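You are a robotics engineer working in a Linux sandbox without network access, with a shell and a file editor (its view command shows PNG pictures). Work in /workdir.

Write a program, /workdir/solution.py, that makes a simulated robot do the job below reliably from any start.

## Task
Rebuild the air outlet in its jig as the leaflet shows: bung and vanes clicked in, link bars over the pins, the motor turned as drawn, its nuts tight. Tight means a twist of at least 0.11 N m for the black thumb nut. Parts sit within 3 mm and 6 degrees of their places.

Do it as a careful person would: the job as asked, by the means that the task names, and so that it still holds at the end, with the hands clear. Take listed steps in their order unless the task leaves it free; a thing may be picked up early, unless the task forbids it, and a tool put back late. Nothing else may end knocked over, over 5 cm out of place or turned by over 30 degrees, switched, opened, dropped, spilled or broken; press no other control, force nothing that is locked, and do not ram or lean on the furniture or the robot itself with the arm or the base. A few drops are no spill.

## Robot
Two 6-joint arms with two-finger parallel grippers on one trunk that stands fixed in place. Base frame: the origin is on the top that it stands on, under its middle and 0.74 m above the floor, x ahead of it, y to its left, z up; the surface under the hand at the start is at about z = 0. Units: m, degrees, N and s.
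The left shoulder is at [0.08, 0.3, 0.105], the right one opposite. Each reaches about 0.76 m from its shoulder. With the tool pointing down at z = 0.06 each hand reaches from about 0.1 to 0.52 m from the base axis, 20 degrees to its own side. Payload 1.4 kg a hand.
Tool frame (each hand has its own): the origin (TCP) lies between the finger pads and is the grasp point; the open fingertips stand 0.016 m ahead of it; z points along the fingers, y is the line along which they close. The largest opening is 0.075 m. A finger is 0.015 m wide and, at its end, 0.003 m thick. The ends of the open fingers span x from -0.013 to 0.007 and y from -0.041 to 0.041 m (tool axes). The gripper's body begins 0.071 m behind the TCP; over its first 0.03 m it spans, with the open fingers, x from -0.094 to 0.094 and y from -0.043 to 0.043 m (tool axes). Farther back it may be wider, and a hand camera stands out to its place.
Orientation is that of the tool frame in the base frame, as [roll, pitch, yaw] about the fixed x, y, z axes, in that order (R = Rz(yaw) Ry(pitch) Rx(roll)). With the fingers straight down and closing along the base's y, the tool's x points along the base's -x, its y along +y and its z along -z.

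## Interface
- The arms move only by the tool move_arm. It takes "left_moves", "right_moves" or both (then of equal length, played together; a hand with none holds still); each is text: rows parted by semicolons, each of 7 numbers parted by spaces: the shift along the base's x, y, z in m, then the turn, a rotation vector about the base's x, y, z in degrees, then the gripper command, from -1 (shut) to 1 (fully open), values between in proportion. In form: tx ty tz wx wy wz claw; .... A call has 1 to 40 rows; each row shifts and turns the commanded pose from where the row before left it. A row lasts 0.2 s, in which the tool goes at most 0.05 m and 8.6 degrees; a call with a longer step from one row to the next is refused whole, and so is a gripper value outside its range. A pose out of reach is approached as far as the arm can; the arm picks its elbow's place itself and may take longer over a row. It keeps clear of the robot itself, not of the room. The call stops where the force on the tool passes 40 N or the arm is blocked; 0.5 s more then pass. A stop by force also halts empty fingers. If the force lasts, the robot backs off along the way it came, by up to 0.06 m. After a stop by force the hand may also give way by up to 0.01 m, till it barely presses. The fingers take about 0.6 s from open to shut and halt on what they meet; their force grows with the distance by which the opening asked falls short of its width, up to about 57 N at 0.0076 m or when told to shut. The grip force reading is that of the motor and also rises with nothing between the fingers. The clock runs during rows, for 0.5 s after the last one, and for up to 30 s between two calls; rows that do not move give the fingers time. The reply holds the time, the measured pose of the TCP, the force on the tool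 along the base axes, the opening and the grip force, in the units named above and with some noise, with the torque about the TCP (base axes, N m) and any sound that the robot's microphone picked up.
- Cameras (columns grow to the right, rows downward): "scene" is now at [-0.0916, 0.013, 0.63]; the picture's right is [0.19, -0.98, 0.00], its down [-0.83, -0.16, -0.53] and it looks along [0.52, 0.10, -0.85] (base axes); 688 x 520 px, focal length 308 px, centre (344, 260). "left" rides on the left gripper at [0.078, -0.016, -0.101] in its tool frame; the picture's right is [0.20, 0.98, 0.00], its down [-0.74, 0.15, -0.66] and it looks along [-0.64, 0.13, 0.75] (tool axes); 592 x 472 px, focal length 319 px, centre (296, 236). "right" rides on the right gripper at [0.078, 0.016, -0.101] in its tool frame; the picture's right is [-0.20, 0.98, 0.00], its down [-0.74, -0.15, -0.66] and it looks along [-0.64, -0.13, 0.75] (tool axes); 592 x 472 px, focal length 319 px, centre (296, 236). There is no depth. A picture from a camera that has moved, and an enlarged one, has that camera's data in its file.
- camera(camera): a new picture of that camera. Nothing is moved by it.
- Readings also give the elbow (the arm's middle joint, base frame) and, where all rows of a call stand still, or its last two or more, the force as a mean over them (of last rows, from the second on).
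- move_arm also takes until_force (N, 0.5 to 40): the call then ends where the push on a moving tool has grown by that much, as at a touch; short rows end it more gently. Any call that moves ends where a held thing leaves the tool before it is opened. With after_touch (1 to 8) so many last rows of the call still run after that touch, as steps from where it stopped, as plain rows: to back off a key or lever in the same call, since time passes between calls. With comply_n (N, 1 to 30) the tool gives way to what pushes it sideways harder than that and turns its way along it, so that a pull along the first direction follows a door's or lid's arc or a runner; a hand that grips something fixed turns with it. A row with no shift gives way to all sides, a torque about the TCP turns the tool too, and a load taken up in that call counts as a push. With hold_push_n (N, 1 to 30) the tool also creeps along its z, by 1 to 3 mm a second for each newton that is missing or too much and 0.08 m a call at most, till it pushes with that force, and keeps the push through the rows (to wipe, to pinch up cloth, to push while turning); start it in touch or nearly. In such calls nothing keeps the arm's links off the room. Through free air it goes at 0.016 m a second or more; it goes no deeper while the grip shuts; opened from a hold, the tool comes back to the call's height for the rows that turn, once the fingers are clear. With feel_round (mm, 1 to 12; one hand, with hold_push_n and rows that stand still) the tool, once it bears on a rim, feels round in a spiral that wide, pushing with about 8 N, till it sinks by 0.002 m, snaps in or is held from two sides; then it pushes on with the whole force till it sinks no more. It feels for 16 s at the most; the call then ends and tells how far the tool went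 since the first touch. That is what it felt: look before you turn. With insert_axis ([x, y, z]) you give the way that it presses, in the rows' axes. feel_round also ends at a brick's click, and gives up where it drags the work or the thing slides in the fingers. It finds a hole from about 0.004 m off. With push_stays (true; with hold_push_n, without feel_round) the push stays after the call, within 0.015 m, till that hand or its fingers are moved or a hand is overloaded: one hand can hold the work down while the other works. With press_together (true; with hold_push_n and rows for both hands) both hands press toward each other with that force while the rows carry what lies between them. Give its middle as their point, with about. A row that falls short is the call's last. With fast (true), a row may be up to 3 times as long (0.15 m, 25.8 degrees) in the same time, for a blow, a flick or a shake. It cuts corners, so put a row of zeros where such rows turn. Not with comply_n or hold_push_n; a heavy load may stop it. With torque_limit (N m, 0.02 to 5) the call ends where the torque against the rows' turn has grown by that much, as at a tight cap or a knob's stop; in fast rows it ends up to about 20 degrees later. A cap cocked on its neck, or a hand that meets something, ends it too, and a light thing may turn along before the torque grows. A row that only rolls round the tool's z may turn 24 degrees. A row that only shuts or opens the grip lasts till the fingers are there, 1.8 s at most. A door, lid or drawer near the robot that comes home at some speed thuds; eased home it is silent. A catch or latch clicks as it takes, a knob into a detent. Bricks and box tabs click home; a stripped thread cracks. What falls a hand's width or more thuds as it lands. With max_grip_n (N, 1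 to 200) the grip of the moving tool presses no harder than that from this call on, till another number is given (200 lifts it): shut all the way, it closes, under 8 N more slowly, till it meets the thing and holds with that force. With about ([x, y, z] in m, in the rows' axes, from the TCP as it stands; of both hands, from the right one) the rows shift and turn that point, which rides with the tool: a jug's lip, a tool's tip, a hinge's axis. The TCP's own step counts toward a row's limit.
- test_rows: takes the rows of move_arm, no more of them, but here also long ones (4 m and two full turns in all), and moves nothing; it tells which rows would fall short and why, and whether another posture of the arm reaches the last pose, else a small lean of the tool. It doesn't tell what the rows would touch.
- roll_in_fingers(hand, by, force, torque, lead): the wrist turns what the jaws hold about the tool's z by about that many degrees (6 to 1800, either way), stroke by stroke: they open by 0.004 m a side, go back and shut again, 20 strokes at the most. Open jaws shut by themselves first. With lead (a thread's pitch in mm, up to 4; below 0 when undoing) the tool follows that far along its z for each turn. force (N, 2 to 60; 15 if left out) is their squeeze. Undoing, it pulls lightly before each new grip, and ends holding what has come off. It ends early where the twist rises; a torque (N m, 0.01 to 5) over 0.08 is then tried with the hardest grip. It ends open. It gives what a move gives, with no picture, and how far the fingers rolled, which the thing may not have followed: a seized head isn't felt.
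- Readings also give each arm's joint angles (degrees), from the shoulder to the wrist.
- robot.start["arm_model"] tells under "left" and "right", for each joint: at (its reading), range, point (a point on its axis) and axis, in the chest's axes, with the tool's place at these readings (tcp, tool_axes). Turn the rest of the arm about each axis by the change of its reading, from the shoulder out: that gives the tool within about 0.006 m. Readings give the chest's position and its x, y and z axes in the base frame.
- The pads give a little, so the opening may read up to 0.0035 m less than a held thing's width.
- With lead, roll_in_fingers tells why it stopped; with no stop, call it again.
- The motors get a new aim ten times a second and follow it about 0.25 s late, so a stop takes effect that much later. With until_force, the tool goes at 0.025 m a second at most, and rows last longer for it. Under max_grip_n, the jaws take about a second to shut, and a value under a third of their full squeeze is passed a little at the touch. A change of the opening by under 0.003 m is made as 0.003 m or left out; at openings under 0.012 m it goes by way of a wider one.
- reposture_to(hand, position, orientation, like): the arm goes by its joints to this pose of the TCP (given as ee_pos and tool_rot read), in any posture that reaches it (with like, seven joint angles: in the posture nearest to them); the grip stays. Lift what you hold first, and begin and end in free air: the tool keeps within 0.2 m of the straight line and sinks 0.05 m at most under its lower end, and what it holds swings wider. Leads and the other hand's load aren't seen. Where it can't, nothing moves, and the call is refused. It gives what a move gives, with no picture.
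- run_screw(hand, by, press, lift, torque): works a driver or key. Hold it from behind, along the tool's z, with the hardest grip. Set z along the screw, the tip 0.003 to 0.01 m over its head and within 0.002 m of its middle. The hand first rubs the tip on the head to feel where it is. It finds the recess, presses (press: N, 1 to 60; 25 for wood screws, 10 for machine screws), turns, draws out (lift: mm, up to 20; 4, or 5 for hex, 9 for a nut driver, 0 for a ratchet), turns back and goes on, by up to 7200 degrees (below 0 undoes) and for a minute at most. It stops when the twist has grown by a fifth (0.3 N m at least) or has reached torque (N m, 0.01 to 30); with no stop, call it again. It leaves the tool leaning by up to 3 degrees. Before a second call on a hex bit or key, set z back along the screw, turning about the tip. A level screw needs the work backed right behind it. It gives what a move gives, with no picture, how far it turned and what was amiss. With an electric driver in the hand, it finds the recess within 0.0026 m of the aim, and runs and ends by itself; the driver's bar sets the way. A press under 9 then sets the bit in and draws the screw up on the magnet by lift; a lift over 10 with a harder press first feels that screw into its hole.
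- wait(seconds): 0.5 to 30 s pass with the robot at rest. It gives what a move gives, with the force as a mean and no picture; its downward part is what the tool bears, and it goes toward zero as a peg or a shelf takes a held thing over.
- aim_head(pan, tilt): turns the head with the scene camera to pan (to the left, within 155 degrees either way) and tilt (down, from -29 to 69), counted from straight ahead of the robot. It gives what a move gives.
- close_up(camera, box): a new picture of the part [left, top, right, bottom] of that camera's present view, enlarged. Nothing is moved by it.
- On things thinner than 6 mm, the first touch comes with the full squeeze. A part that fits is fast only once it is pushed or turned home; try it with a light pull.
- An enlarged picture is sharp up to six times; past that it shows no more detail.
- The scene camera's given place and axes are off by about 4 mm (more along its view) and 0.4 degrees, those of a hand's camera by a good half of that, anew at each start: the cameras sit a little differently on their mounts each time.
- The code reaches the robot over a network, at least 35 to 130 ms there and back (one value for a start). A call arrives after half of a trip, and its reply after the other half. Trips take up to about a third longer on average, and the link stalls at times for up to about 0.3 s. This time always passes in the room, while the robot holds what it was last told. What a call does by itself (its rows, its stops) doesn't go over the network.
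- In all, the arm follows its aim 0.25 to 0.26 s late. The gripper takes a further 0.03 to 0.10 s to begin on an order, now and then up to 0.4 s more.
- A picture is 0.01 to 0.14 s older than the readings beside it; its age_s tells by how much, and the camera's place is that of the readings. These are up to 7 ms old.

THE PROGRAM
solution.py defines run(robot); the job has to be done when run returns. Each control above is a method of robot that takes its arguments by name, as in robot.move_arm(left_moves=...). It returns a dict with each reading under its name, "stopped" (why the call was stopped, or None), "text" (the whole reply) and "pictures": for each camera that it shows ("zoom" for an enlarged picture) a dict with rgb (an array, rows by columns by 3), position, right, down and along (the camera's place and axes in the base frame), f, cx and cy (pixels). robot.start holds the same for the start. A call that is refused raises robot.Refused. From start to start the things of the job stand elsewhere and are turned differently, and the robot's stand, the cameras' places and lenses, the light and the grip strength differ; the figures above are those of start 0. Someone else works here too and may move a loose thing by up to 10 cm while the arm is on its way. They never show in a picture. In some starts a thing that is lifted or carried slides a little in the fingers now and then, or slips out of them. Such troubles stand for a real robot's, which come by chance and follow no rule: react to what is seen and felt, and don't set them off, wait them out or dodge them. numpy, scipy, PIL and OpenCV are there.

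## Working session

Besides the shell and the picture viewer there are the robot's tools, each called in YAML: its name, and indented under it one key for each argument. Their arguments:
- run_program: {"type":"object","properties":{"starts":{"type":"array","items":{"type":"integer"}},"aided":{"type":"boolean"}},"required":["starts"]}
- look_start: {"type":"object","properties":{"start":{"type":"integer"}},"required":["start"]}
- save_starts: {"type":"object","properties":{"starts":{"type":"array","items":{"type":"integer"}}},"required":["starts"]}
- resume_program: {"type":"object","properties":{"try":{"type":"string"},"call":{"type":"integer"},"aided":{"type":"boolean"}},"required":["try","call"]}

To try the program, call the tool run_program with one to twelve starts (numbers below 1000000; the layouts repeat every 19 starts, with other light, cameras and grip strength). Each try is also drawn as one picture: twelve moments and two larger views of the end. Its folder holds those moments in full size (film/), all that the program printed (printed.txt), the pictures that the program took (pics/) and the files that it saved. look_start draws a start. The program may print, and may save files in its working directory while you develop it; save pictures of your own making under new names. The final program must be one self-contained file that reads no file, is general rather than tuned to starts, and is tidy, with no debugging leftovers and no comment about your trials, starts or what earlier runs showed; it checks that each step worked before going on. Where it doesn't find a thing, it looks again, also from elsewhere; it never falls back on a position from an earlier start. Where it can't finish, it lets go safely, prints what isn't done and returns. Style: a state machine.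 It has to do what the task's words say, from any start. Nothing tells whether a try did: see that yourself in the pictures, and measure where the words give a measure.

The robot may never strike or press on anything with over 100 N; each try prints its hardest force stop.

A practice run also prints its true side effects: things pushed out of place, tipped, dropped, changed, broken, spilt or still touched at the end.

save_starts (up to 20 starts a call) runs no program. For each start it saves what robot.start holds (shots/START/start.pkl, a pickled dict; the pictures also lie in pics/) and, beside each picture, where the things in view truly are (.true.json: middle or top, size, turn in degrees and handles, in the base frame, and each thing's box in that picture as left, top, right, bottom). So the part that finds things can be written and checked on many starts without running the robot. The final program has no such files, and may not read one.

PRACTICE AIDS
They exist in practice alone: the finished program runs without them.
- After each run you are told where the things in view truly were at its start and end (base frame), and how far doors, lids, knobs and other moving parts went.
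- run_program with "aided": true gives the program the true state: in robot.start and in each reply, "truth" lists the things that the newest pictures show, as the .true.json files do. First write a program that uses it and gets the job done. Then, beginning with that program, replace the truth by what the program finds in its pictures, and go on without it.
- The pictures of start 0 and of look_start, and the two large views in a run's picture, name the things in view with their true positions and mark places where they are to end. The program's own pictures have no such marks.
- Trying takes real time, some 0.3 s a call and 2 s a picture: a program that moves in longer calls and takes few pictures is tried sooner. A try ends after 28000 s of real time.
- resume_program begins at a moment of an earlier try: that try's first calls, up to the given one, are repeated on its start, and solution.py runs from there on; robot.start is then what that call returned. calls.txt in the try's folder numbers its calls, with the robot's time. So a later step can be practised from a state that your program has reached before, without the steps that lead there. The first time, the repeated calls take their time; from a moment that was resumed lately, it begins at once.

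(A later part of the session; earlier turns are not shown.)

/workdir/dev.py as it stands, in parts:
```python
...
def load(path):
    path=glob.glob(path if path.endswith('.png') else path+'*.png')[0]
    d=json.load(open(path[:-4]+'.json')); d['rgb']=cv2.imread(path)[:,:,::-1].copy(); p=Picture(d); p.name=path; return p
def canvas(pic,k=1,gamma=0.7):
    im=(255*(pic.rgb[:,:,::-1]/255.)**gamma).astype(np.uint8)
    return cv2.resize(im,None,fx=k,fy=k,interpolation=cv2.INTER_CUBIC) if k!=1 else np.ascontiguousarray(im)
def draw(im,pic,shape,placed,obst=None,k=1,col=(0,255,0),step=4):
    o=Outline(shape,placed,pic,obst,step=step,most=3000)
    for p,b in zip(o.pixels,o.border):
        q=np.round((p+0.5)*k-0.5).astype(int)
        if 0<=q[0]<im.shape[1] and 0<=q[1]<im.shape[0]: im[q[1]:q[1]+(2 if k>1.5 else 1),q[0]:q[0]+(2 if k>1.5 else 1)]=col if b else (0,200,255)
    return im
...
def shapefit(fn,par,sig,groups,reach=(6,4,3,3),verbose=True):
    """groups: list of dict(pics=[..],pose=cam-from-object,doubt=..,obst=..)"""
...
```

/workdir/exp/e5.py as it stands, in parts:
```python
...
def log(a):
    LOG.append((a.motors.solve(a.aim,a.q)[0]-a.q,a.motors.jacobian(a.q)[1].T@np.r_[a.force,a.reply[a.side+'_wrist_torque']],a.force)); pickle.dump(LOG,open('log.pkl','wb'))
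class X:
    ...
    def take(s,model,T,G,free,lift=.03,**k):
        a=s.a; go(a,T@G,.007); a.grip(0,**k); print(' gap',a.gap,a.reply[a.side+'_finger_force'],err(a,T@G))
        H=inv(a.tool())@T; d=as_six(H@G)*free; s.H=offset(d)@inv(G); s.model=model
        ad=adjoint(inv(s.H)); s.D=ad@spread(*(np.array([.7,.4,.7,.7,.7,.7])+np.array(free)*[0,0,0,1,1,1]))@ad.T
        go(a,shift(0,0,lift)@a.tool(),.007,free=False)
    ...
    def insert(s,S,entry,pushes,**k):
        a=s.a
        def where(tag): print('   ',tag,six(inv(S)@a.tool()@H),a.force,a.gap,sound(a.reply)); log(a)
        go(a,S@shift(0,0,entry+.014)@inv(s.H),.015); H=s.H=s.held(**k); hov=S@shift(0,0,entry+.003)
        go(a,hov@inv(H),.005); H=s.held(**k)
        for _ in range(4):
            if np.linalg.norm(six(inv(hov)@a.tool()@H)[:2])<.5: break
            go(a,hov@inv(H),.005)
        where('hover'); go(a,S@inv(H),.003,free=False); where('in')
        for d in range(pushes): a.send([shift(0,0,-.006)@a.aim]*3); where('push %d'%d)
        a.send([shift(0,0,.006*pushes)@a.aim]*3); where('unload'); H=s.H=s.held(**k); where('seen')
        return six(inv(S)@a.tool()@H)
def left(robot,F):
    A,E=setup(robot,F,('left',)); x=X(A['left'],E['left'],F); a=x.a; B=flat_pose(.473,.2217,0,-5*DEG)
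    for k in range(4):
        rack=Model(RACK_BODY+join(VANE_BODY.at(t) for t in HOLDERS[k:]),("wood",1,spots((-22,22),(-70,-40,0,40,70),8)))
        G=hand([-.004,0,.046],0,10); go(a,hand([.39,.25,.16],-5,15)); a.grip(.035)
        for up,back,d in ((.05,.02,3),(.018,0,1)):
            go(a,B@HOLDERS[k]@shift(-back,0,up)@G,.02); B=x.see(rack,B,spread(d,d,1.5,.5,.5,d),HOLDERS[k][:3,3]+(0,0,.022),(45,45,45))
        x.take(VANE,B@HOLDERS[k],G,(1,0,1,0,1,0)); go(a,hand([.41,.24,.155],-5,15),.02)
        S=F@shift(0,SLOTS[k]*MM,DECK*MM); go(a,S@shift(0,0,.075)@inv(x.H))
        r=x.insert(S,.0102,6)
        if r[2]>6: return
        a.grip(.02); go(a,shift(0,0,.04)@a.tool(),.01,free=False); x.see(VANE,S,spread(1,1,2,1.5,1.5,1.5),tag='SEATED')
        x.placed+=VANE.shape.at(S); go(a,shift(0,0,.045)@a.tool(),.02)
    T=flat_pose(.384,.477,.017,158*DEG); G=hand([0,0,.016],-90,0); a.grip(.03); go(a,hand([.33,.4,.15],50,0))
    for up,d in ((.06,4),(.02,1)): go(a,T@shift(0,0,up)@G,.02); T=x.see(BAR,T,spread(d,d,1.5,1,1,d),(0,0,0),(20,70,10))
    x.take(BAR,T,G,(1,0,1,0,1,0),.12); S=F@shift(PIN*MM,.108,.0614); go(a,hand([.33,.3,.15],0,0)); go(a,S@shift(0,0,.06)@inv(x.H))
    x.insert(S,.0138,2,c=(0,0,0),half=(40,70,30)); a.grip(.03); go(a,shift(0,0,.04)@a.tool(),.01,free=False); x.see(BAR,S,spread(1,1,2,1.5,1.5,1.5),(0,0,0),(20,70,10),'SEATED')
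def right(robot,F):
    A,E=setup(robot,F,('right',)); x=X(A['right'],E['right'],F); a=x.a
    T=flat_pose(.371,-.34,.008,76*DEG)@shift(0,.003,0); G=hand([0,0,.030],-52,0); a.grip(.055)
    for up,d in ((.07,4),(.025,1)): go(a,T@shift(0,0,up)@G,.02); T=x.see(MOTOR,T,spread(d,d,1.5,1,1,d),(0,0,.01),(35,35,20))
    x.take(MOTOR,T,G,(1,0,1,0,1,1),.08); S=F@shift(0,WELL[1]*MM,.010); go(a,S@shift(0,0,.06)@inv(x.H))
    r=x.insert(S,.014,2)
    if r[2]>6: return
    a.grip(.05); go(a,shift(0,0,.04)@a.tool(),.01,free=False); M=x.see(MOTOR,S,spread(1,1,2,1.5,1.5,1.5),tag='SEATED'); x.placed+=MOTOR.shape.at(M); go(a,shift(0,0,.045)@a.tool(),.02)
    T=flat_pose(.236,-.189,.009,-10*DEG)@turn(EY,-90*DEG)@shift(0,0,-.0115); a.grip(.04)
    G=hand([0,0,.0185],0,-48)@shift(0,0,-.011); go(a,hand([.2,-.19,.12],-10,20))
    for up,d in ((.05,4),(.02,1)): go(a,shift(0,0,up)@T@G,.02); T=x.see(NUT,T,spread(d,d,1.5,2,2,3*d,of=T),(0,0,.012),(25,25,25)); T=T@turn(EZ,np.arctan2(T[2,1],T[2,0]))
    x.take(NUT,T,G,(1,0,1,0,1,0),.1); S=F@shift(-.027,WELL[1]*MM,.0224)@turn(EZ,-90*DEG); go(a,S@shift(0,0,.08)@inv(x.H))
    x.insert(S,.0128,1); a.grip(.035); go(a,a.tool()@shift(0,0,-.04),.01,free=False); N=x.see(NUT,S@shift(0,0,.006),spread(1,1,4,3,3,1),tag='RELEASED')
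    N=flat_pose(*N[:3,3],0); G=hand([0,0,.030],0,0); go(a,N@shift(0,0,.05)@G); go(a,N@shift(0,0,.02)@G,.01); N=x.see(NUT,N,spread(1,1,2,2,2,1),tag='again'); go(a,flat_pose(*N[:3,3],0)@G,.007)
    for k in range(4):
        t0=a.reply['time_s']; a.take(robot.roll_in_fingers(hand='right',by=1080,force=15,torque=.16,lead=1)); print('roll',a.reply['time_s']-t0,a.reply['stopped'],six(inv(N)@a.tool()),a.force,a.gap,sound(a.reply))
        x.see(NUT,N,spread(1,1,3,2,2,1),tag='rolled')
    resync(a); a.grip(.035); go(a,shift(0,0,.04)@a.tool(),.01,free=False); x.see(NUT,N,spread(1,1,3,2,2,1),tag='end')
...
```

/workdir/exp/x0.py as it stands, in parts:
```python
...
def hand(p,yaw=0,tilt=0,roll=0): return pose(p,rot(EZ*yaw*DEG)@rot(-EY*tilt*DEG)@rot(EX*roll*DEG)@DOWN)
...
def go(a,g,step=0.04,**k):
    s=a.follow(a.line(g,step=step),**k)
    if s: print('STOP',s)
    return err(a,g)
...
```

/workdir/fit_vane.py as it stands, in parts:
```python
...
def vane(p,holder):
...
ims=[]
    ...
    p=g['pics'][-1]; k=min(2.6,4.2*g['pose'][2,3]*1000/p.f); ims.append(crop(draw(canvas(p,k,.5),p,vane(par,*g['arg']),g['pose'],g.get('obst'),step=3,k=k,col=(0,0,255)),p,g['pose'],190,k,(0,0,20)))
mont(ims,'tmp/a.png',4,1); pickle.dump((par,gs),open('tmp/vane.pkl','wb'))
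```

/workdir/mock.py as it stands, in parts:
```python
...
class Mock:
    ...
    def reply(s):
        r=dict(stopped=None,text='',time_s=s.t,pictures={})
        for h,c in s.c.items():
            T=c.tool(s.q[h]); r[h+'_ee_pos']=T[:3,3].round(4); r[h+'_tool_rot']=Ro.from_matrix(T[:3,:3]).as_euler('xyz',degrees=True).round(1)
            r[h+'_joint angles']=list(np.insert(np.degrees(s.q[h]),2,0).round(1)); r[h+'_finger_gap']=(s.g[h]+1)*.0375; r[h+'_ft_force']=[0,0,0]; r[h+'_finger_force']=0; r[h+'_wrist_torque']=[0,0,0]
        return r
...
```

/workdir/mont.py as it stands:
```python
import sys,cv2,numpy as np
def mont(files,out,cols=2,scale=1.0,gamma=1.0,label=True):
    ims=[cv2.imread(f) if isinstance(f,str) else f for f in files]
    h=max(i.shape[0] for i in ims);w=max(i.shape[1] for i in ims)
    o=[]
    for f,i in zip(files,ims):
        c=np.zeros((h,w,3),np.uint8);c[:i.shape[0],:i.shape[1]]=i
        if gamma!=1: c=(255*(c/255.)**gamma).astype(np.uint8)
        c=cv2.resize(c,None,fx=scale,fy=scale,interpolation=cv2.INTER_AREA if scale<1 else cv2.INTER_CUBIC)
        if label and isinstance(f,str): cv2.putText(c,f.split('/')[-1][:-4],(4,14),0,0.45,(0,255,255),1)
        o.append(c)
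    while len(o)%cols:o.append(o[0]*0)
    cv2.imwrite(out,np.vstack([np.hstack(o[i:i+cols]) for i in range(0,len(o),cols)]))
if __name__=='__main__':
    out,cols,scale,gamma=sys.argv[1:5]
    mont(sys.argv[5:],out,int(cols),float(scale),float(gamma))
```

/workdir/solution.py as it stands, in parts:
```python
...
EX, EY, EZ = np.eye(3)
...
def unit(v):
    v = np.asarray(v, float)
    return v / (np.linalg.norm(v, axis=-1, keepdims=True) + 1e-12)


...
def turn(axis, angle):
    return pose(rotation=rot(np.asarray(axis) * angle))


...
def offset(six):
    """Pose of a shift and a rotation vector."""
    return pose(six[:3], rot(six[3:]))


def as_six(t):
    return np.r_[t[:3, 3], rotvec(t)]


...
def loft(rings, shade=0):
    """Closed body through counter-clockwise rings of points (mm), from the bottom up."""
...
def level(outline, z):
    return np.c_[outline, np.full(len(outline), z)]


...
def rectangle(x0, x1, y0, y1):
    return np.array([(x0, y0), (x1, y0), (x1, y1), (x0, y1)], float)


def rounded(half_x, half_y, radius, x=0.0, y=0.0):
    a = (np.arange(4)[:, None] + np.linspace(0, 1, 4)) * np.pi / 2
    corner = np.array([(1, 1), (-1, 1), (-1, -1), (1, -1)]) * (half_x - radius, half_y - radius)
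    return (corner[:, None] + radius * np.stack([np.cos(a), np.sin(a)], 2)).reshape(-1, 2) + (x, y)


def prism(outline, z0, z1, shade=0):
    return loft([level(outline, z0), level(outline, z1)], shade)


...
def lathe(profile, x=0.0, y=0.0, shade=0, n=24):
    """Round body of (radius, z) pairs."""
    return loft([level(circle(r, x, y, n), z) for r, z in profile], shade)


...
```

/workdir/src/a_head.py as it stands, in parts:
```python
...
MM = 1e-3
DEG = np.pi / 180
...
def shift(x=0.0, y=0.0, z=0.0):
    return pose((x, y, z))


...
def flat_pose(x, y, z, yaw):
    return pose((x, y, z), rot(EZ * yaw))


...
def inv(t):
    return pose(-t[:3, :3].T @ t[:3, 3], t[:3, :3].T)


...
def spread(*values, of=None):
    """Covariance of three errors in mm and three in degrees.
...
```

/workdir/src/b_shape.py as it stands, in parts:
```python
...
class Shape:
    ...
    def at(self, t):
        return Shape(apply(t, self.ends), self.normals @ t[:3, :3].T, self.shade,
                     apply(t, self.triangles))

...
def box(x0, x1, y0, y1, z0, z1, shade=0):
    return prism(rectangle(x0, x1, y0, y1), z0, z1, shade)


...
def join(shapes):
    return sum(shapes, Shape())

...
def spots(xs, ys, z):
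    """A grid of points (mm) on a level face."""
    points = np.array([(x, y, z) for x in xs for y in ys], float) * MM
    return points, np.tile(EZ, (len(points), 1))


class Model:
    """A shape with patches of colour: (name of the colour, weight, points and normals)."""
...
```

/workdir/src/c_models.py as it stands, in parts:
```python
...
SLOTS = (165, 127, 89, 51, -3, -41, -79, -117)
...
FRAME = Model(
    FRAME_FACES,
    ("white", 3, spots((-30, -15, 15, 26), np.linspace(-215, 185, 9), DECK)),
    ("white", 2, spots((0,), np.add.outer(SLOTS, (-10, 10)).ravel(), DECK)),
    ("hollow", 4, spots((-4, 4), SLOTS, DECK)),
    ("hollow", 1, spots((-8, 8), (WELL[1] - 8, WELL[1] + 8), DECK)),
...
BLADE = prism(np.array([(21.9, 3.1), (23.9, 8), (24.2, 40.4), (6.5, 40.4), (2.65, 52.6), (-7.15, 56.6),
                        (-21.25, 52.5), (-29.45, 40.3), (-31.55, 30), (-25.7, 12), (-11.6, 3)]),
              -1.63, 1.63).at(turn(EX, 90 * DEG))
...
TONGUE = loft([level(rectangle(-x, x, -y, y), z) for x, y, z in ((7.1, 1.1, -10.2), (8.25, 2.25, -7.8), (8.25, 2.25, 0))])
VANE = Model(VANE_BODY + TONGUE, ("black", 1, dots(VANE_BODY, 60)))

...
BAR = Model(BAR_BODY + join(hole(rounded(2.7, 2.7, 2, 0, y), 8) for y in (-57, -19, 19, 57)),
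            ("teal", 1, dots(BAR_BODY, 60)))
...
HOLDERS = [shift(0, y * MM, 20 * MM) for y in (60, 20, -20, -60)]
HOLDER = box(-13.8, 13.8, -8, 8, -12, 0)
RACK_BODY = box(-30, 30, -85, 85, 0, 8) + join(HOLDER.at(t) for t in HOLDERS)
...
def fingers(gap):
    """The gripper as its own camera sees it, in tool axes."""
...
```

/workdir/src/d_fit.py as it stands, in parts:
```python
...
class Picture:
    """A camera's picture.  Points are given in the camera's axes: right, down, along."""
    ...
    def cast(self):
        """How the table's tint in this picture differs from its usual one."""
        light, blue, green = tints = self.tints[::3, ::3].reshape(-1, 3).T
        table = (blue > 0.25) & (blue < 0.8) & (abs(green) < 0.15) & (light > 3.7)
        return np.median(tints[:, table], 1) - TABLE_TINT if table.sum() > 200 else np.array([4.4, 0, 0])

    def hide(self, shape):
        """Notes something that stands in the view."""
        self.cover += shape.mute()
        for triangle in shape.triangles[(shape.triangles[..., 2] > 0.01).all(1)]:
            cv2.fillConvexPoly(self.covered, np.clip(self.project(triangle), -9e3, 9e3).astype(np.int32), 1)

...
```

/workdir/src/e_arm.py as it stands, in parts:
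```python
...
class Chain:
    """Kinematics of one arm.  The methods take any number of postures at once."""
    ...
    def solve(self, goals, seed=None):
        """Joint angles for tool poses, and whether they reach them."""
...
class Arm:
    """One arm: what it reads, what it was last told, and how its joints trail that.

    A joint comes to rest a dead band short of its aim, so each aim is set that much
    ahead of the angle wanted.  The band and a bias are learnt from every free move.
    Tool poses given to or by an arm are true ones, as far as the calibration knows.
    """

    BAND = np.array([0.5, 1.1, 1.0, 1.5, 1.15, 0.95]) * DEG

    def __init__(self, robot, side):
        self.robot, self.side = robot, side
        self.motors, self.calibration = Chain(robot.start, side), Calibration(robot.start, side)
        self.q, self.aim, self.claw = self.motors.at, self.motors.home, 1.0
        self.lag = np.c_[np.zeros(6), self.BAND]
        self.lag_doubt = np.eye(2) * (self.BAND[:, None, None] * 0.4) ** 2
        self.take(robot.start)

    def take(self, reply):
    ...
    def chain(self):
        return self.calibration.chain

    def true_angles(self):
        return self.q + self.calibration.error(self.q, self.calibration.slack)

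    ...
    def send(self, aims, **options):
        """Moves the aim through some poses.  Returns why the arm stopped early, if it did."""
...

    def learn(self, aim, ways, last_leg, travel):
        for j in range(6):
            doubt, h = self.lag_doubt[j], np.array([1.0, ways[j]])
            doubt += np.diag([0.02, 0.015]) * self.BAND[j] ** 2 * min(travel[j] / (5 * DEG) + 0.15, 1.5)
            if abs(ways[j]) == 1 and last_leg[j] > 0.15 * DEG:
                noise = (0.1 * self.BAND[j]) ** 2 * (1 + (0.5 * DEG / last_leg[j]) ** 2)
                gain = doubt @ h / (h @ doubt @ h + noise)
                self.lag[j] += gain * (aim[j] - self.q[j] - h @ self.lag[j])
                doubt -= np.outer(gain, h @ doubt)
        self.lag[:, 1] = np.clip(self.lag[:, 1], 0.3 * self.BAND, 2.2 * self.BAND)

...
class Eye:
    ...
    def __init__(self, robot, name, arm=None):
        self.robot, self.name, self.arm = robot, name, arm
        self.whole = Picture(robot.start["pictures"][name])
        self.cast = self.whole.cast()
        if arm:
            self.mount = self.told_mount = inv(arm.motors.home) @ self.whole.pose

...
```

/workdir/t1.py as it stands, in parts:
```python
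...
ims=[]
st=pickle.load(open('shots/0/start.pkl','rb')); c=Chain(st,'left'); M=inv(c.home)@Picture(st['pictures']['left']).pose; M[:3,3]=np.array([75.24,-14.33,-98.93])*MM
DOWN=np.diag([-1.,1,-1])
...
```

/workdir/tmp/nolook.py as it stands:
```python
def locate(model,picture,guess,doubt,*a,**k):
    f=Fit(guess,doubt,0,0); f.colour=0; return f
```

```bash
cd /workdir
for s in 0 19; do grep -v 'frame True\|^ see' runs/013_start$s/printed.txt | cut -c1-130 | grep -v 'push [45]\|held\|seen' | head -48; done; python3 - <<'E'
import pickle,numpy as np
np.set_printoptions(precision=2,suppress=True,linewidth=180)
for s in (0,19):
    L=pickle.load(open('runs/013_start%d/log.pkl'%s,'rb')); d=np.array([l[0] for l in L]); t=np.array([l[1] for l in L])
    for j in range(6):
        k,b=np.polyfit(d[:,j],-t[:,j],1); print(s,j,'K %.1f b %.2f rms %.2f range'%(k,b,np.std(-t[:,j]-k*d[:,j]-b)),np.degrees([d[:,j].min(),d[:,j].max()]))
E
```

```text
mount True [ 75.23 -14.32 -98.94]
 gap 0.0023 57.1 [ 0.18 -0.49 -1.26  0.07  0.1   0.01]
    hover [ 0.32 -0.48 13.2   0.01 -0.06  0.01] [-0.95  0.17 -0.95] 0.0023 []
    in [ 1.12 -0.62  1.77 -0.04 -0.21  0.01] [-0.24 -0.07  1.49] 0.0023 []
    push 0 [ 1.17 -0.63  1.3  -0.04 -0.22  0.01] [ 0.65 -0.42  9.11] 0.0023 []
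    push 1 [ 0.56 -0.45 -0.46 -0.03 -0.17  0.01] [ 0.17 -0.73 14.72] 0.0023 ['heard: snap']
    push 2 [ 0.64 -0.47 -0.53 -0.12 -0.52  0.01] [-0.3  -0.81 18.  ] 0.0023 []
    push 3 [ 0.71 -0.49 -0.69 -0.19 -0.74  0.01] [-0.51 -0.27 22.55] 0.0023 []
    unload [ 0.98 -0.56 -0.86 -0.32 -1.22  0.01] [-2.87  1.26  5.81] 0.0023 []
 SEATED 0.89 0.09 [ 0.64 -0.14 -0.77  0.17 -0.76 -0.03] [0.42 0.09 0.64 0.13 0.34 0.14]
 gap 0.0023 57.0 [ 0.49  0.81  3.25  0.07 -0.25 -0.14]
    hover [-0.16  0.1  12.6  -0.02  0.15  0.05] [ 1.41 -0.51 -0.71] 0.0023 []
    in [ 0.39 -0.05  1.78 -0.06  0.03  0.04] [0.15 0.14 2.65] 0.0023 []
    push 0 [ 0.41 -0.06  1.41 -0.06  0.04  0.04] [ 0.64 -0.48 10.02] 0.0023 []
    push 1 [ 0.2   0.04 -0.11 -0.09 -0.04  0.04] [ 0.52 -0.95 15.01] 0.0023 ['heard: snap']
    push 2 [ 0.41 -0.04 -0.27 -0.13 -0.13  0.04] [ 1.28 -0.39 18.61] 0.0023 []
    push 3 [ 0.74 -0.25 -0.37 -0.35 -0.62  0.12] [ 0.29  0.07 22.61] 0.0023 []
    unload [ 1.08 -0.4  -0.64 -0.55 -1.08  0.12] [-3.64  1.13  5.21] 0.0023 []
 SEATED 0.89 0.08 [ 0.93  0.02 -0.88  0.15 -0.99  0.08] [0.38 0.08 0.61 0.12 0.3  0.13]
 gap 0.0023 57.3 [ 1.15  0.83 -2.1  -0.02  0.21  0.29]
    hover [ 0.41 -0.9  13.91 -0.22 -0.18  0.05] [-1.65  0.91 -0.06] 0.0023 []
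    in [ 0.57 -0.73  1.05 -0.15 -0.14  0.05] [-0.52 -0.21  1.73] 0.0023 []
    push 0 [ 0.59 -0.73 -0.04 -0.17 -0.18  0.05] [ 0.45 -0.33  7.62] 0.0023 []
    push 1 [ 0.55 -0.71 -0.81 -0.21 -0.26  0.05] [ 1.14 -0.69 14.04] 0.0023 []
    push 2 [ 0.45 -0.65 -1.79 -0.29 -0.4   0.05] [ 0.23 -1.09 16.99] 0.0023 ['heard: snap']
    push 3 [ 0.54 -0.7  -1.88 -0.49 -0.77  0.04] [ 0.45 -0.86 20.8 ] 0.0023 []
    unload [ 0.79 -0.76 -1.23 -0.53 -0.87 -0.06] [-3.81  1.92  5.18] 0.0023 []
 SEATED 0.93 0.07 [ 0.45 -0.25 -1.06  0.1  -0.97 -0.04] [0.37 0.08 0.58 0.12 0.3  0.14]
 gap 0.0023 56.6 [ 1.28 -0.53  2.6  -0.24 -0.46 -0.07]
    hover [ 0.37 -0.12 13.47 -0.06 -1.11  0.04] [ 0.07 -0.21  1.31] 0.0023 []
    in [-0.15 -0.86  1.74 -0.07 -0.13 -0.09] [-0.52 -0.43  1.43] 0.0023 []
    push 0 [-0.24 -0.47  0.09 -0.14 -0.09 -0.22] [ 0.27 -1.08  7.36] 0.0023 []
    push 1 [-0.21 -0.73 -0.13 -0.2  -0.08 -0.24] [ 0.97 -0.65 12.4 ] 0.0023 []
    push 2 [-0.47 -1.2  -1.6  -0.44 -0.19 -0.26] [-0.1  -1.54 15.92] 0.0023 ['heard: snap']
    push 3 [-0.34 -1.58 -1.74 -0.79 -0.59 -0.27] [-0.17 -1.19 19.04] 0.0023 []
    unload [-0.26 -1.78 -1.01 -1.08 -0.64 -0.29] [-4.2   1.97  3.62] 0.0023 []
 SEATED 0.94 0.07 [ 0.64 -0.05 -1.17  0.19 -0.98 -0.11] [0.37 0.08 0.64 0.11 0.3  0.13]
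 gap 0.0113 56.8 [-0.7   0.05 -0.49 -0.1   0.02  0.21]
Traceback (most recent call last):
  File "solution.py", line 1032, in run
    (left if abs(robot.start['left_ee_pos'][0]-.3967)<1e-4 else right)(robot,flat_pose(.318,.055,0,0))
    ~~~~~~~~~~~~~~~~~~~~~~~~~~~~~~~~~~~~~~~~~~~~~~~~~~~~~~~~~~~~~~~~~~^^^^^^^^^^^^^^^^^^^^^^^^^^^^^^^^
  File "solution.py", line 1011, in left
    x.take(BAR,T,G,(1,0,1,0,1,0),.12); S=F@shift(PIN*MM,.108,.0614); go(a,hand([.33,.3,.15],0,0)); go(a,S@shift(0,0,.06)@inv(x.H))
mount True [  78.07  -15.34 -100.96]
 gap 0.0023 56.6 [ 1.1  -0.33  2.38  0.18 -0.37 -0.13]
    hover [ 0.23 -0.47 13.62 -0.08 -0.13  0.02] [-1.11  0.01 -0.42] 0.0023 []
    in [-0.43 -0.21  1.6  -0.16 -0.39  0.01] [-0.56  0.09  3.19] 0.0023 []
    push 0 [-0.24 -0.26  1.24 -0.16 -0.37  0.01] [-0.26 -0.21  7.9 ] 0.0023 []
    push 1 [ 0.06 -0.35  1.08 -0.17 -0.43  0.01] [ 0.03  0.62 13.68] 0.0023 []
    push 2 [-0.02 -0.32 -0.23 -0.18 -0.46  0.01] [ 0.08 -0.59 18.95] 0.0023 ['heard: snap']
    push 3 [ 0.18 -0.37 -0.83 -0.28 -0.8   0.01] [-0.06  0.09 23.36] 0.0023 []
    unload [ 0.47 -0.46 -0.88 -0.39 -1.17  0.01] [-3.22  1.13  5.35] 0.0023 []
 SEATED 0.94 0.05 [ 0.84 -0.29 -1.    0.16 -0.82 -0.06] [0.39 0.09 0.6  0.12 0.31 0.14]
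 gap 0.0023 57.2 [-0.74 -0.42  0.19  0.06 -0.05 -0.17]
    hover [ 1.61  0.71 14.34 -0.11 -0.22  0.02] [ 0.86 -0.07  0.87] 0.0023 []
    in [ 0.82  0.18  2.53 -0.1  -0.13  0.1 ] [-0.06  0.83  1.53] 0.0023 []
    push 0 [ 0.95  0.04  0.84 -0.12 -0.17  0.08] [0.16 0.91 7.2 ] 0.0023 []
    push 1 [ 1.1  -0.06  0.48 -0.12 -0.16  0.07] [ 0.76  0.68 12.36] 0.0023 []
    push 2 [ 0.75 -0.22 -0.68 -0.13 -0.15  0.12] [-0.21  1.13 17.08] 0.0023 ['heard: snap']
    push 3 [ 0.57 -0.54 -1.2  -0.3  -0.56  0.04] [-0.44  1.09 20.87] 0.0023 []
    unload [ 0.72 -0.76 -1.41 -0.5  -1.04  0.01] [-2.47  2.12  5.63] 0.0023 []
 SEATED 0.83 0.09 [ 0.68 -0.22 -0.95  0.1  -0.87 -0.13] [0.44 0.1  0.65 0.14 0.33 0.16]
 gap 0.0025 57.1 [ 0.31  0.74 -0.86  0.07  0.04  0.13]
    hover [ 0.46  0.14 13.21  0.06 -0.07 -0.03] [ 0.3   0.29 -0.25] 0.0023 []
    in [-0.51  0.71  9.23  0.12  0.04 -0.03] [ 1.2  -0.41 11.32] 0.0023 []
    push 0 [-0.63  0.79  8.49  0.11  0.02 -0.03] [ 1.32 -0.14 16.12] 0.0023 []
    push 1 [-0.57  0.75  8.34  0.   -0.18 -0.03] [ 0.6   0.06 20.21] 0.0023 []
    push 2 [-0.44  0.68  8.28 -0.11 -0.39 -0.04] [-0.07  0.78 23.27] 0.0023 []
    push 3 [-1.07  1.03  7.66 -0.18 -0.51 -0.04] [-0.88  1.21 26.3 ] 0.0023 []
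    unload [-2.94  3.95 17.2   0.93  0.49  0.04] [-2.14  1.16 -5.82] 0.0025 ['stops so far: 1, the hardest at 40 N']
0 0 K 16.1 b -0.04 rms 0.12 range [-0.35  0.13]
0 1 K 92.7 b -0.29 rms 1.08 range [-1.55  4.58]
0 2 K 69.4 b 0.07 rms 0.59 range [-0.58  4.73]
0 3 K 1.3 b -0.35 rms 0.38 range [-7.59  0.71]
0 4 K -3.0 b 0.02 rms 0.10 range [-0.81  0.77]
0 5 K 5.2 b 0.02 rms 0.05 range [-0.86  0.32]
19 0 K 17.3 b 0.12 rms 0.11 range [-0.37  0.46]
19 1 K 78.9 b 0.30 rms 1.72 range [-1.15  4.78]
19 2 K 65.0 b 0.42 rms 1.18 range [-1.07  4.62]
19 3 K 1.8 b -0.35 rms 0.32 range [-7.82  0.92]
19 4 K -0.1 b -0.07 rms 0.08 range [-0.64  0.26]
19 5 K 3.7 b 0.03 rms 0.04 range [-0.29  1.06]
```

```bash
cd /workdir; python3 - <<'E'
import pickle,numpy as np
np.set_printoptions(precision=2,suppress=True,linewidth=180)
L=pickle.load(open('runs/013_start0/log.pkl','rb'))
for l in L[:18]: print(np.degrees(l[0]),-l[1],l[2])
E
head -c 1500 runs/013_start0/calls.txt; sed -n 36,44p runs/013_start0/calls.txt | cut -c1-300
```

```text
[-0.11 -0.3  -0.16  0.19  0.01 -0.4 ] [-0.02 -0.25 -0.49 -0.21  0.08 -0.01] [-0.95  0.17 -0.95]
[-0.15  0.98  1.03 -1.08 -0.04  0.  ] [-0.03  0.31  0.22 -0.13  0.03 -0.01] [-0.24 -0.07  1.49]
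[-0.22  1.33  1.95 -2.34 -0.06  0.01] [-0.06  2.3   2.3   0.02  0.03 -0.  ] [ 0.65 -0.42  9.11]
[-0.22  1.86  2.53 -3.36 -0.06  0.01] [-0.18  3.79  3.58 -0.04  0.08 -0.  ] [ 0.17 -0.73 14.72]
[-0.19  2.66  3.07 -4.34  0.02  0.01] [-0.26  4.51  4.16 -0.24  0.06  0.03] [-0.3  -0.81 18.  ]
[-0.19  3.35  3.71 -5.44  0.02  0.01] [-0.06  5.51  5.01 -0.49  0.07 -0.02] [-0.51 -0.27 22.55]
[-0.18  4.02  4.28 -6.64  0.01  0.01] [-0.08  6.23  5.56 -0.88  0.09  0.05] [-0.93 -0.03 26.5 ]
[-0.11  4.39  4.54 -7.5   0.03  0.01] [ 0.09  6.95  6.08 -1.02  0.01  0.02] [-1.27  0.48 29.48]
[-0.21  2.16 -0.58  0.53  0.03  0.01] [ 0.07  1.45  0.54 -0.69 -0.12  0.1 ] [-2.87  1.26  5.81]
[-0.17  2.17 -0.57  0.51  0.02  0.08] [ 0.08  1.45  0.54 -0.69 -0.13  0.1 ] [-2.87  1.26  5.81]
[ 0.13 -1.55 -0.37 -1.14  0.27  0.01] [ 0.03 -0.23  0.18  0.3   0.01 -0.02] [ 1.41 -0.51 -0.71]
[ 0.07  0.99  1.26 -1.55  0.25  0.02] [ 0.05  0.65  0.6  -0.05 -0.02  0.01] [0.15 0.14 2.65]
[ 0.05  1.3   2.23 -2.84  0.26  0.02] [-0.03  2.61  2.54  0.03  0.03 -0.02] [ 0.64 -0.48 10.02]
[ 0.06  1.89  2.79 -3.76  0.25  0.02] [-0.18  3.8   3.63 -0.12  0.08 -0.01] [ 0.52 -0.95 15.01]
[ 0.01  2.35  3.66 -4.98  0.32  0.03] [ 0.11  4.48  4.35 -0.31  0.15 -0.03] [ 1.28 -0.39 18.61]
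[ 0.03  3.27  4.01 -5.74  0.31 -0.07] [ 0.12  5.45  4.98 -0.6   0.1  -0.  ] [ 0.29  0.07 22.61]
[ 0.09  4.09  4.38 -6.61  0.34 -0.08] [ 0.24  6.39  5.56 -0.79 -0.08  0.03] [-0.64  0.92 26.02]
[ 0.04  4.58  4.65 -7.59  0.31 -0.07] [ 0.15  6.97  5.79 -1.03 -0.05  0.05] [-1.8   1.06 28.3 ]
1 2.0 s move_arm
2 4.1 s move_arm
3 6.1 s move_arm
4 6.2 s close_up
5 6.5 s camera
6 9.3 s move_arm
7 9.4 s camera
8 13.3 s move_arm
9 13.4 s camera
10 17.6 s move_arm
11 17.7 s camera
12 19.8 s move_arm
13 21.8 s move_arm
14 23.0 s move_arm
15 25.2 s move_arm
16 25.3 s close_up
17 27.3 s move_arm
18 27.4 s close_up
19 29.5 s move_arm
20 30.7 s move_arm
21 32.9 s move_arm
22 35.3 s move_arm
23 37.1 s move_arm
24 39.1 s move_arm
25 39.2 s close_up
26 41.0 s move_arm
27 41.1 s close_up
28 42.7 s move_arm
29 44.1 s move_arm
30 45.5 s move_arm
31 46.9 s move_arm
32 49.2 s move_arm
33 50.4 s move_arm
34 51.6 s move_arm
35 52.8 s move_arm
36 54.0 s move_arm
37 55.2 s move_arm
38 56.4 s move_arm
39 57.6 s move_arm
40 57.7 s close_up
41 59.1 s move_arm
42 61.4 s move_arm
43 61.5 s close_up
44 63.5 s move_arm
45 65.3 s move_arm
46 66.5 s move_arm
47 68.5 s move_arm
48 68.6 s close_up
49 70.5 s move_arm
50 70.6 s close_up
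51 72.6 s move_arm
52 73.8 s move_arm
53 76.0 s move_arm
54 78.2 s move_arm
55 80.0 s move_arm
56 82.0 s move_arm
57 82.1 s close_up
58 83.9 s move_arm
59 84.0 s close_up
60 85.7 s move_arm
61 87.1 s move_arm
62 89.3 s move_arm
63 90.5 s move_arm
64 91.7 s move_arm
65 92.9 s move_arm
66 94.1 s move_arm
67 95.3 s move_arm
68 96.5 s move_arm
69 97.8 s move_arm
70 97.9 s close_up
71 99.3 s move_arm
72 101.5 s move_arm
73 101.6 s close_up
74 103.6 s move_arm
75 105.4 s move_arm
76 106.4 s move_arm
77 108.6 s move_arm
78 108.7 s close_up
79 110.8 s move_arm
80 110.8 s clos36 54.0 s move_arm
37 55.2 s move_arm
38 56.4 s move_arm
39 57.6 s move_arm
40 57.7 s close_up
41 59.1 s move_arm
42 61.4 s move_arm
43 61.5 s close_up
44 63.5 s move_arm
```

```bash
cd /workdir; cat > fit_vane2.py <<'E'
from dev import *
src=open('fit_vane.py').read(); exec(src[src.index('UP='):src.index('vp={}')])
par,gs=pickle.load(open('tmp/vane.pkl','rb')); gs=[g for i,g in enumerate(gs) if i!=10]
def full(p,kind,n=0):
    if kind<2: return vane(p,kind)
    if kind==2: return FRAME.shape+join(vane(p,0).at(shift(0,SLOTS[k]*MM,.021)) for k in range(n+1))
    return box(-30,30,-85,85,0,8)+join(vane(p,1).at(t) for t in HOLDERS[n:])+join(HOLDER.at(t) for t in HOLDERS[:n])
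F=flat_pose(.318,.055,0,0); ims=[]
for s,m in ((0,(75.23,-14.32,-98.94)),(19,(78.07,-15.34,-100.96))):
    R='runs/013_start%d/'%s; pics=sorted(glob.glob(R+'pics/*.png'))[4:]; tags=[t for t in sorted(glob.glob(R+'n0*.jpg')) if 'held' not in t]
    st=pickle.load(open('shots/0/start.pkl','rb')); cast=load(R+'pics/000_left').cast(); M=inv(Chain(st,'left').home)@Picture(st['pictures']['left']).pose; M[:3,3]=np.array(m)*MM
    k=0; prev=None
    for f,t in zip(pics,tags):
        if k>=(4 if s==0 else 2): break
        if 'SEATED' in t or 'see' in t:
            p=load(f); p.tints-=np.float32(cast); p.hide(fingers(.02 if 'SEATED' in t else .035).at(inv(M)))
            arg=(2,k) if 'SEATED' in t else (3,k); sh=full(par,*arg)
            md=Model(sh,*FRAME.patches[:1]) if arg[0]==2 else Model(sh,("wood",1,spots((-22,22),(-70,-40,0,40,70),8)))
            fit=locate(md,p,inv(p.pose)@(F if arg[0]==2 else flat_pose(.473,.2217,0,-5*DEG)),spread(12,12,8,3,3,3),tries=5000)
            print(t[-14:],fit.support)
            if fit.support>.7: gs.append(dict(pics=[p],pose=fit.pose,doubt=spread(5,5,5,3,3,3),arg=arg))
            k+='SEATED' in t
par=shapefit(full,par,{'*':1,'cr':.3,'tz':.05},gs,reach=(5,4,3,3))
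for g in gs[11:][:12]:
    p=g['pics'][-1]; ims.append(draw(canvas(p,1,.5),p,full(par,*g['arg']),g['pose'],step=3,col=(0,0,255)))
mont(ims[:6],'tmp/a.png',3,1)
E
python3 fit_vane2.py
```

```text
0/n005_see.jpg 0.8354755784061697
0/n006_see.jpg 0.8157894736842105
013_SEATED.jpg 0.953757225433526
0/n014_see.jpg 0.8383084577114428
0/n015_see.jpg 0.7780612244897959
022_SEATED.jpg 0.9117647058823529
0/n023_see.jpg 0.7990430622009569
0/n024_see.jpg 0.8049382716049382
031_SEATED.jpg 0.8814589665653495
0/n032_see.jpg 0.8025
0/n033_see.jpg 0.8029925187032418
040_SEATED.jpg 0.8982035928143712
9/n005_see.jpg 0.7923076923076923
9/n006_see.jpg 0.7893333333333333
013_SEATED.jpg 0.9438202247191011
9/n014_see.jpg 0.788659793814433
9/n015_see.jpg 0.7622739018087855
022_SEATED.jpg 0.9123711340206185
rms 0.4 inl 0.67 x0=21.88(0.12) z0=3.14(0.05) x1=23.85(0.07) z1=8.10(0.28) x2=23.73(0.09) z2=40.16(0.09) x3=5.86(0.15) z3=39.96(0.12) x4=1.84(0.13) z4=52.05(0.13) x5=-8.11(0.10) z5=55.99(0.08) x6=-22.16(0.07) z6=51.90(0.08) x7=-30.09(0.14) z7=39.95(0.27) x8=-32.10(0.07) z8=29.81(0.19) x9=-26.02(0.05) z9=11.79(0.07) x10=-11.92(0.13) z10=2.86(0.07) t=1.62(0.01) cx=13.81(0.03) cy=5.84(0.02) cr=2.80(0.10) cz=2.77(0.03) pr=1.80(0.02) pz1=50.90(0.17) pr2=0.20(0.08) pz=53.93(0.14) px=17.77(0.07) br=3.39(0.03) bz=39.98(0.11) bz1=40.05(0.09) hx=13.75(0.03) hy=7.80(0.02) tx=8.28(0.03) ty=2.28(0.07) tc=1.17(0.09) tz=10.37(0.03) tz1=7.95(0.17)
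```

View /workdir/tmp/a.png

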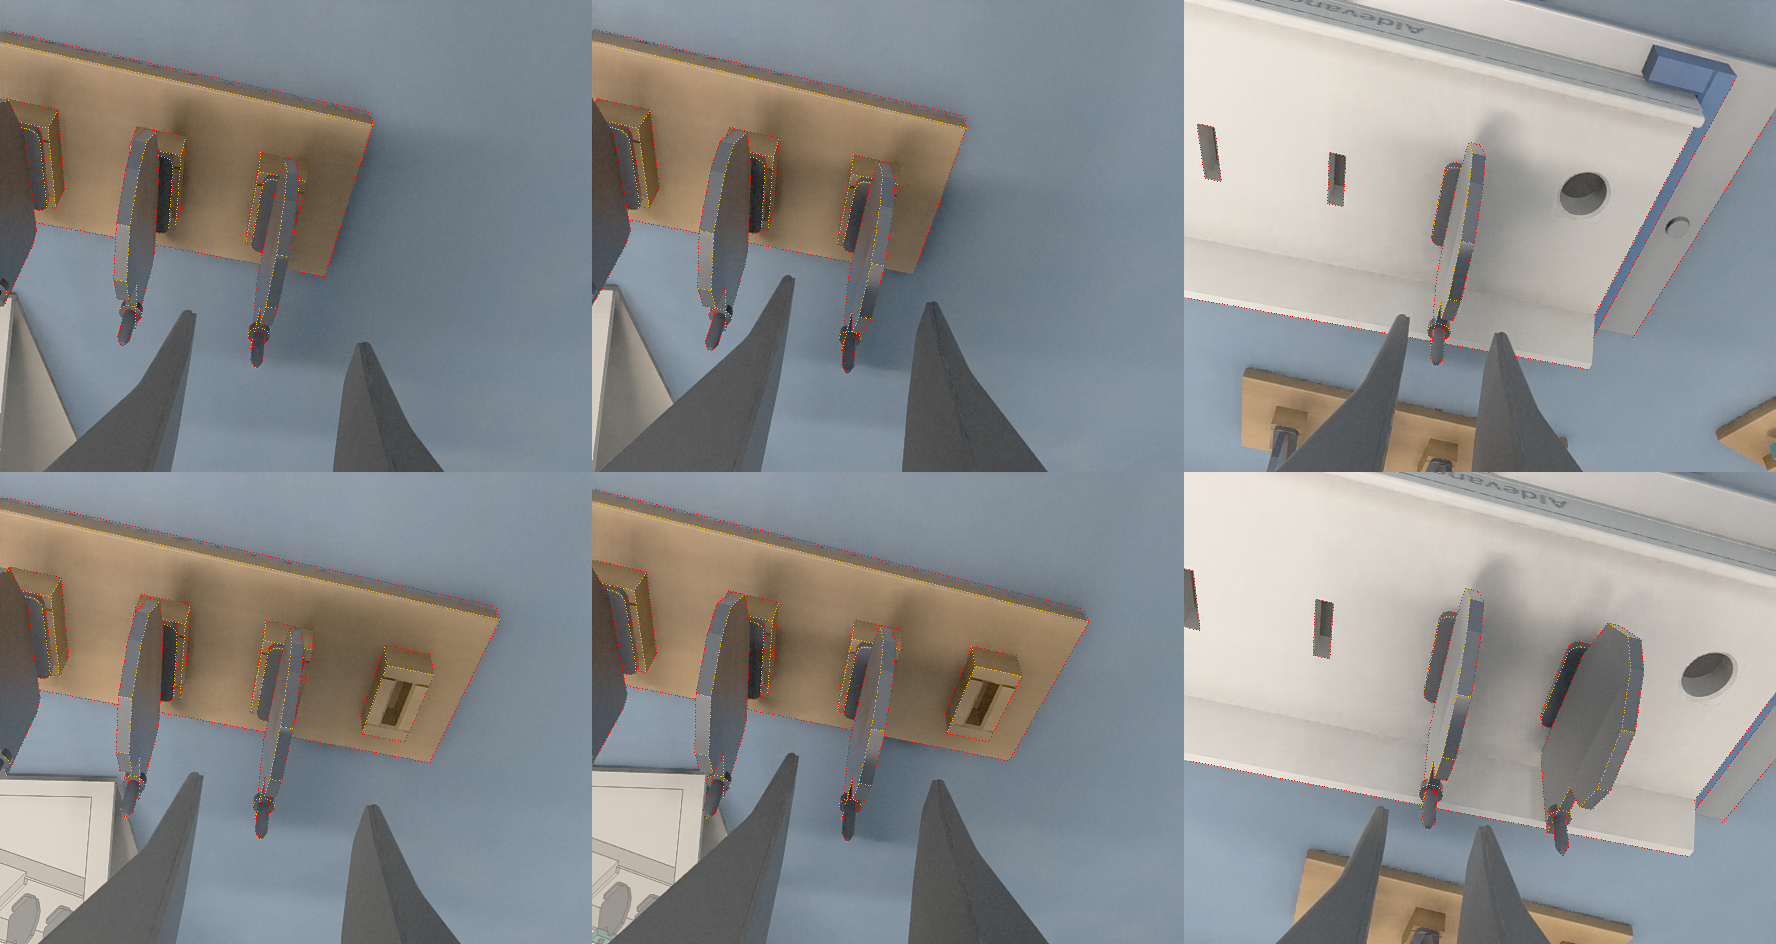

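```bash
cd /workdir; python3 - <<'E'
s=open('src/c_models.py').read()
i=s.index('BLADE ='); j=s.index('VANE = Model')
s=s[:i]+'''BLADE = prism(np.array([(22, 3), (24, 8), (24, 40), (6, 40), (2, 52), (-8, 56), (-22, 52), (-30, 40),
                        (-32, 30), (-26, 12), (-12, 3)], float), -1.6, 1.6).at(turn(EX, 90 * DEG))
PIN = 17.9
VANE_BODY = join([BLADE, prism(rounded(13.85, 5.9, 2.8), 0, 2.9), lathe([(3.4, 37), (3.4, 40)], PIN, n=12),
                  lathe([(1.8, 40), (1.8, 51), (0.3, 54)], PIN, n=12)])
TONGUE = loft([level(rectangle(-x, x, -y, y), z)
               for x, y, z in ((7.1, 1.1, -10.4), (8.25, 2.25, -8), (8.25, 2.25, 0))])
'''+s[j:]
s=s.replace('HOLDER = box(-13.8, 13.8, -8, 8, -12, 0)','HOLDER = box(-13.8, 13.8, -7.8, 7.8, -12, 0)')
open('src/c_models.py','w').write(s)
s=open('src/e_arm.py').read()
s=s.replace('''    BAND = np.array([0.5, 1.1, 1.0, 1.5, 1.15, 0.95]) * DEG
''','''    BAND = np.array([0.5, 1.1, 1.0, 1.5, 1.15, 0.95]) * DEG
    STIFFNESS = np.array([80, 80, 80, 10, 10, 10])
''')
s=s.replace('''    def learn(self''','''    def press(self, goal, force, point=None):
        """Leans on something: aims as far past a tool pose as gives a force (N) at a point."""
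        wanted = self.chain.solve(goal, self.true_angles())[0]
        tool, jacobian = self.chain.jacobian(wanted)
        lever = np.zeros(3) if point is None else point - tool[:3, 3]
        give = jacobian.T @ np.r_[force, np.cross(lever, force)] / self.STIFFNESS
        ways = np.linalg.lstsq(jacobian, np.r_[unit(force), 0, 0, 0], rcond=0.01)[0] * 2 * MM
        lead = self.lag[:, 0] + self.lag[:, 1] * np.clip(ways / (0.12 * DEG), -1, 1) ** 3
        aim = self.motors.tool(self.q + wanted - self.true_angles() + give + lead)
        return self.send([self.aim @ offset(as_six(inv(self.aim) @ aim) * s) for s in (1 / 3, 2 / 3, 1, 1)])

    def learn(self''')
open('src/e_arm.py','w').write(s)
s=open('exp/e5.py').read()
s=s.replace('''        for d in range(pushes): a.send([shift(0,0,-.006)@a.aim]*3); where('push %d'%d)
        a.send([shift(0,0,.006*pushes)@a.aim]*3); where('unload')''','''        for f in pushes:
            g=a.tool(); g[2,3]=(S@inv(H))[2,3]; a.press(g,-EZ*f,S[:3,3]); where('push %d'%f)
            if 'snap' in a.reply['text']: print([k for k in a.reply if 'left' not in k and 'right' not in k]); break
        a.press(a.tool(),-EZ*1e-3); where('unload')''')
s=s.replace('x.insert(S,.0102,6)','x.insert(S,.0104,(8,16,24))').replace('x.insert(S,.0138,2,','x.insert(S,.014,(4,8),').replace('x.insert(S,.014,2)','x.insert(S,.014,(4,8))').replace('x.insert(S,.0128,1)','x.insert(S,.0128,(4,))')
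s=s.replace("x.take(BAR,T,G,(1,0,1,0,1,0),.12); S=F@shift(PIN*MM,.108,.0614); go(a,hand([.33,.3,.15],0,0))","x.take(BAR,T,G,(1,0,1,0,1,0),.06); S=F@shift(PIN*MM,.108,.061); go(a,hand([.33,.4,.13],40,0)); go(a,hand([.33,.3,.14],0,0))")
s=s.replace("abs(robot.start['left_ee_pos'][0]-.3967)<1e-4","abs(np.mean(robot.start['pictures']['scene']['rgb'])-%f)<.3"%__import__('numpy').mean(__import__('pickle').load(open('shots/0/start.pkl','rb'))['pictures']['scene']['rgb']))
open('exp/e5.py','w').write(s)
E
python3 -c "
import cv2;print(cv2.imread('runs/013_start0/pics/000_scene.png').mean(),cv2.imread('runs/013_start19/pics/000_scene.png').mean())"
python3 build.py exp/x0.py exp/e5.py tmp/nolook.py; python3 mock.py 0 2>&1| grep -v '^ ' | tail -5; python3 build.py exp/x0.py exp/e5.py; tail -1 solution.py
```

```text
90.54774802474657 84.63145777429935
1050 lines
mount True [ 75.37 -14.43 -98.92]
1046 lines
    (left if abs(np.mean(robot.start['pictures']['scene']['rgb'])-90.547748)<.3 else right)(robot,flat_pose(.318,.055,0,0))
```

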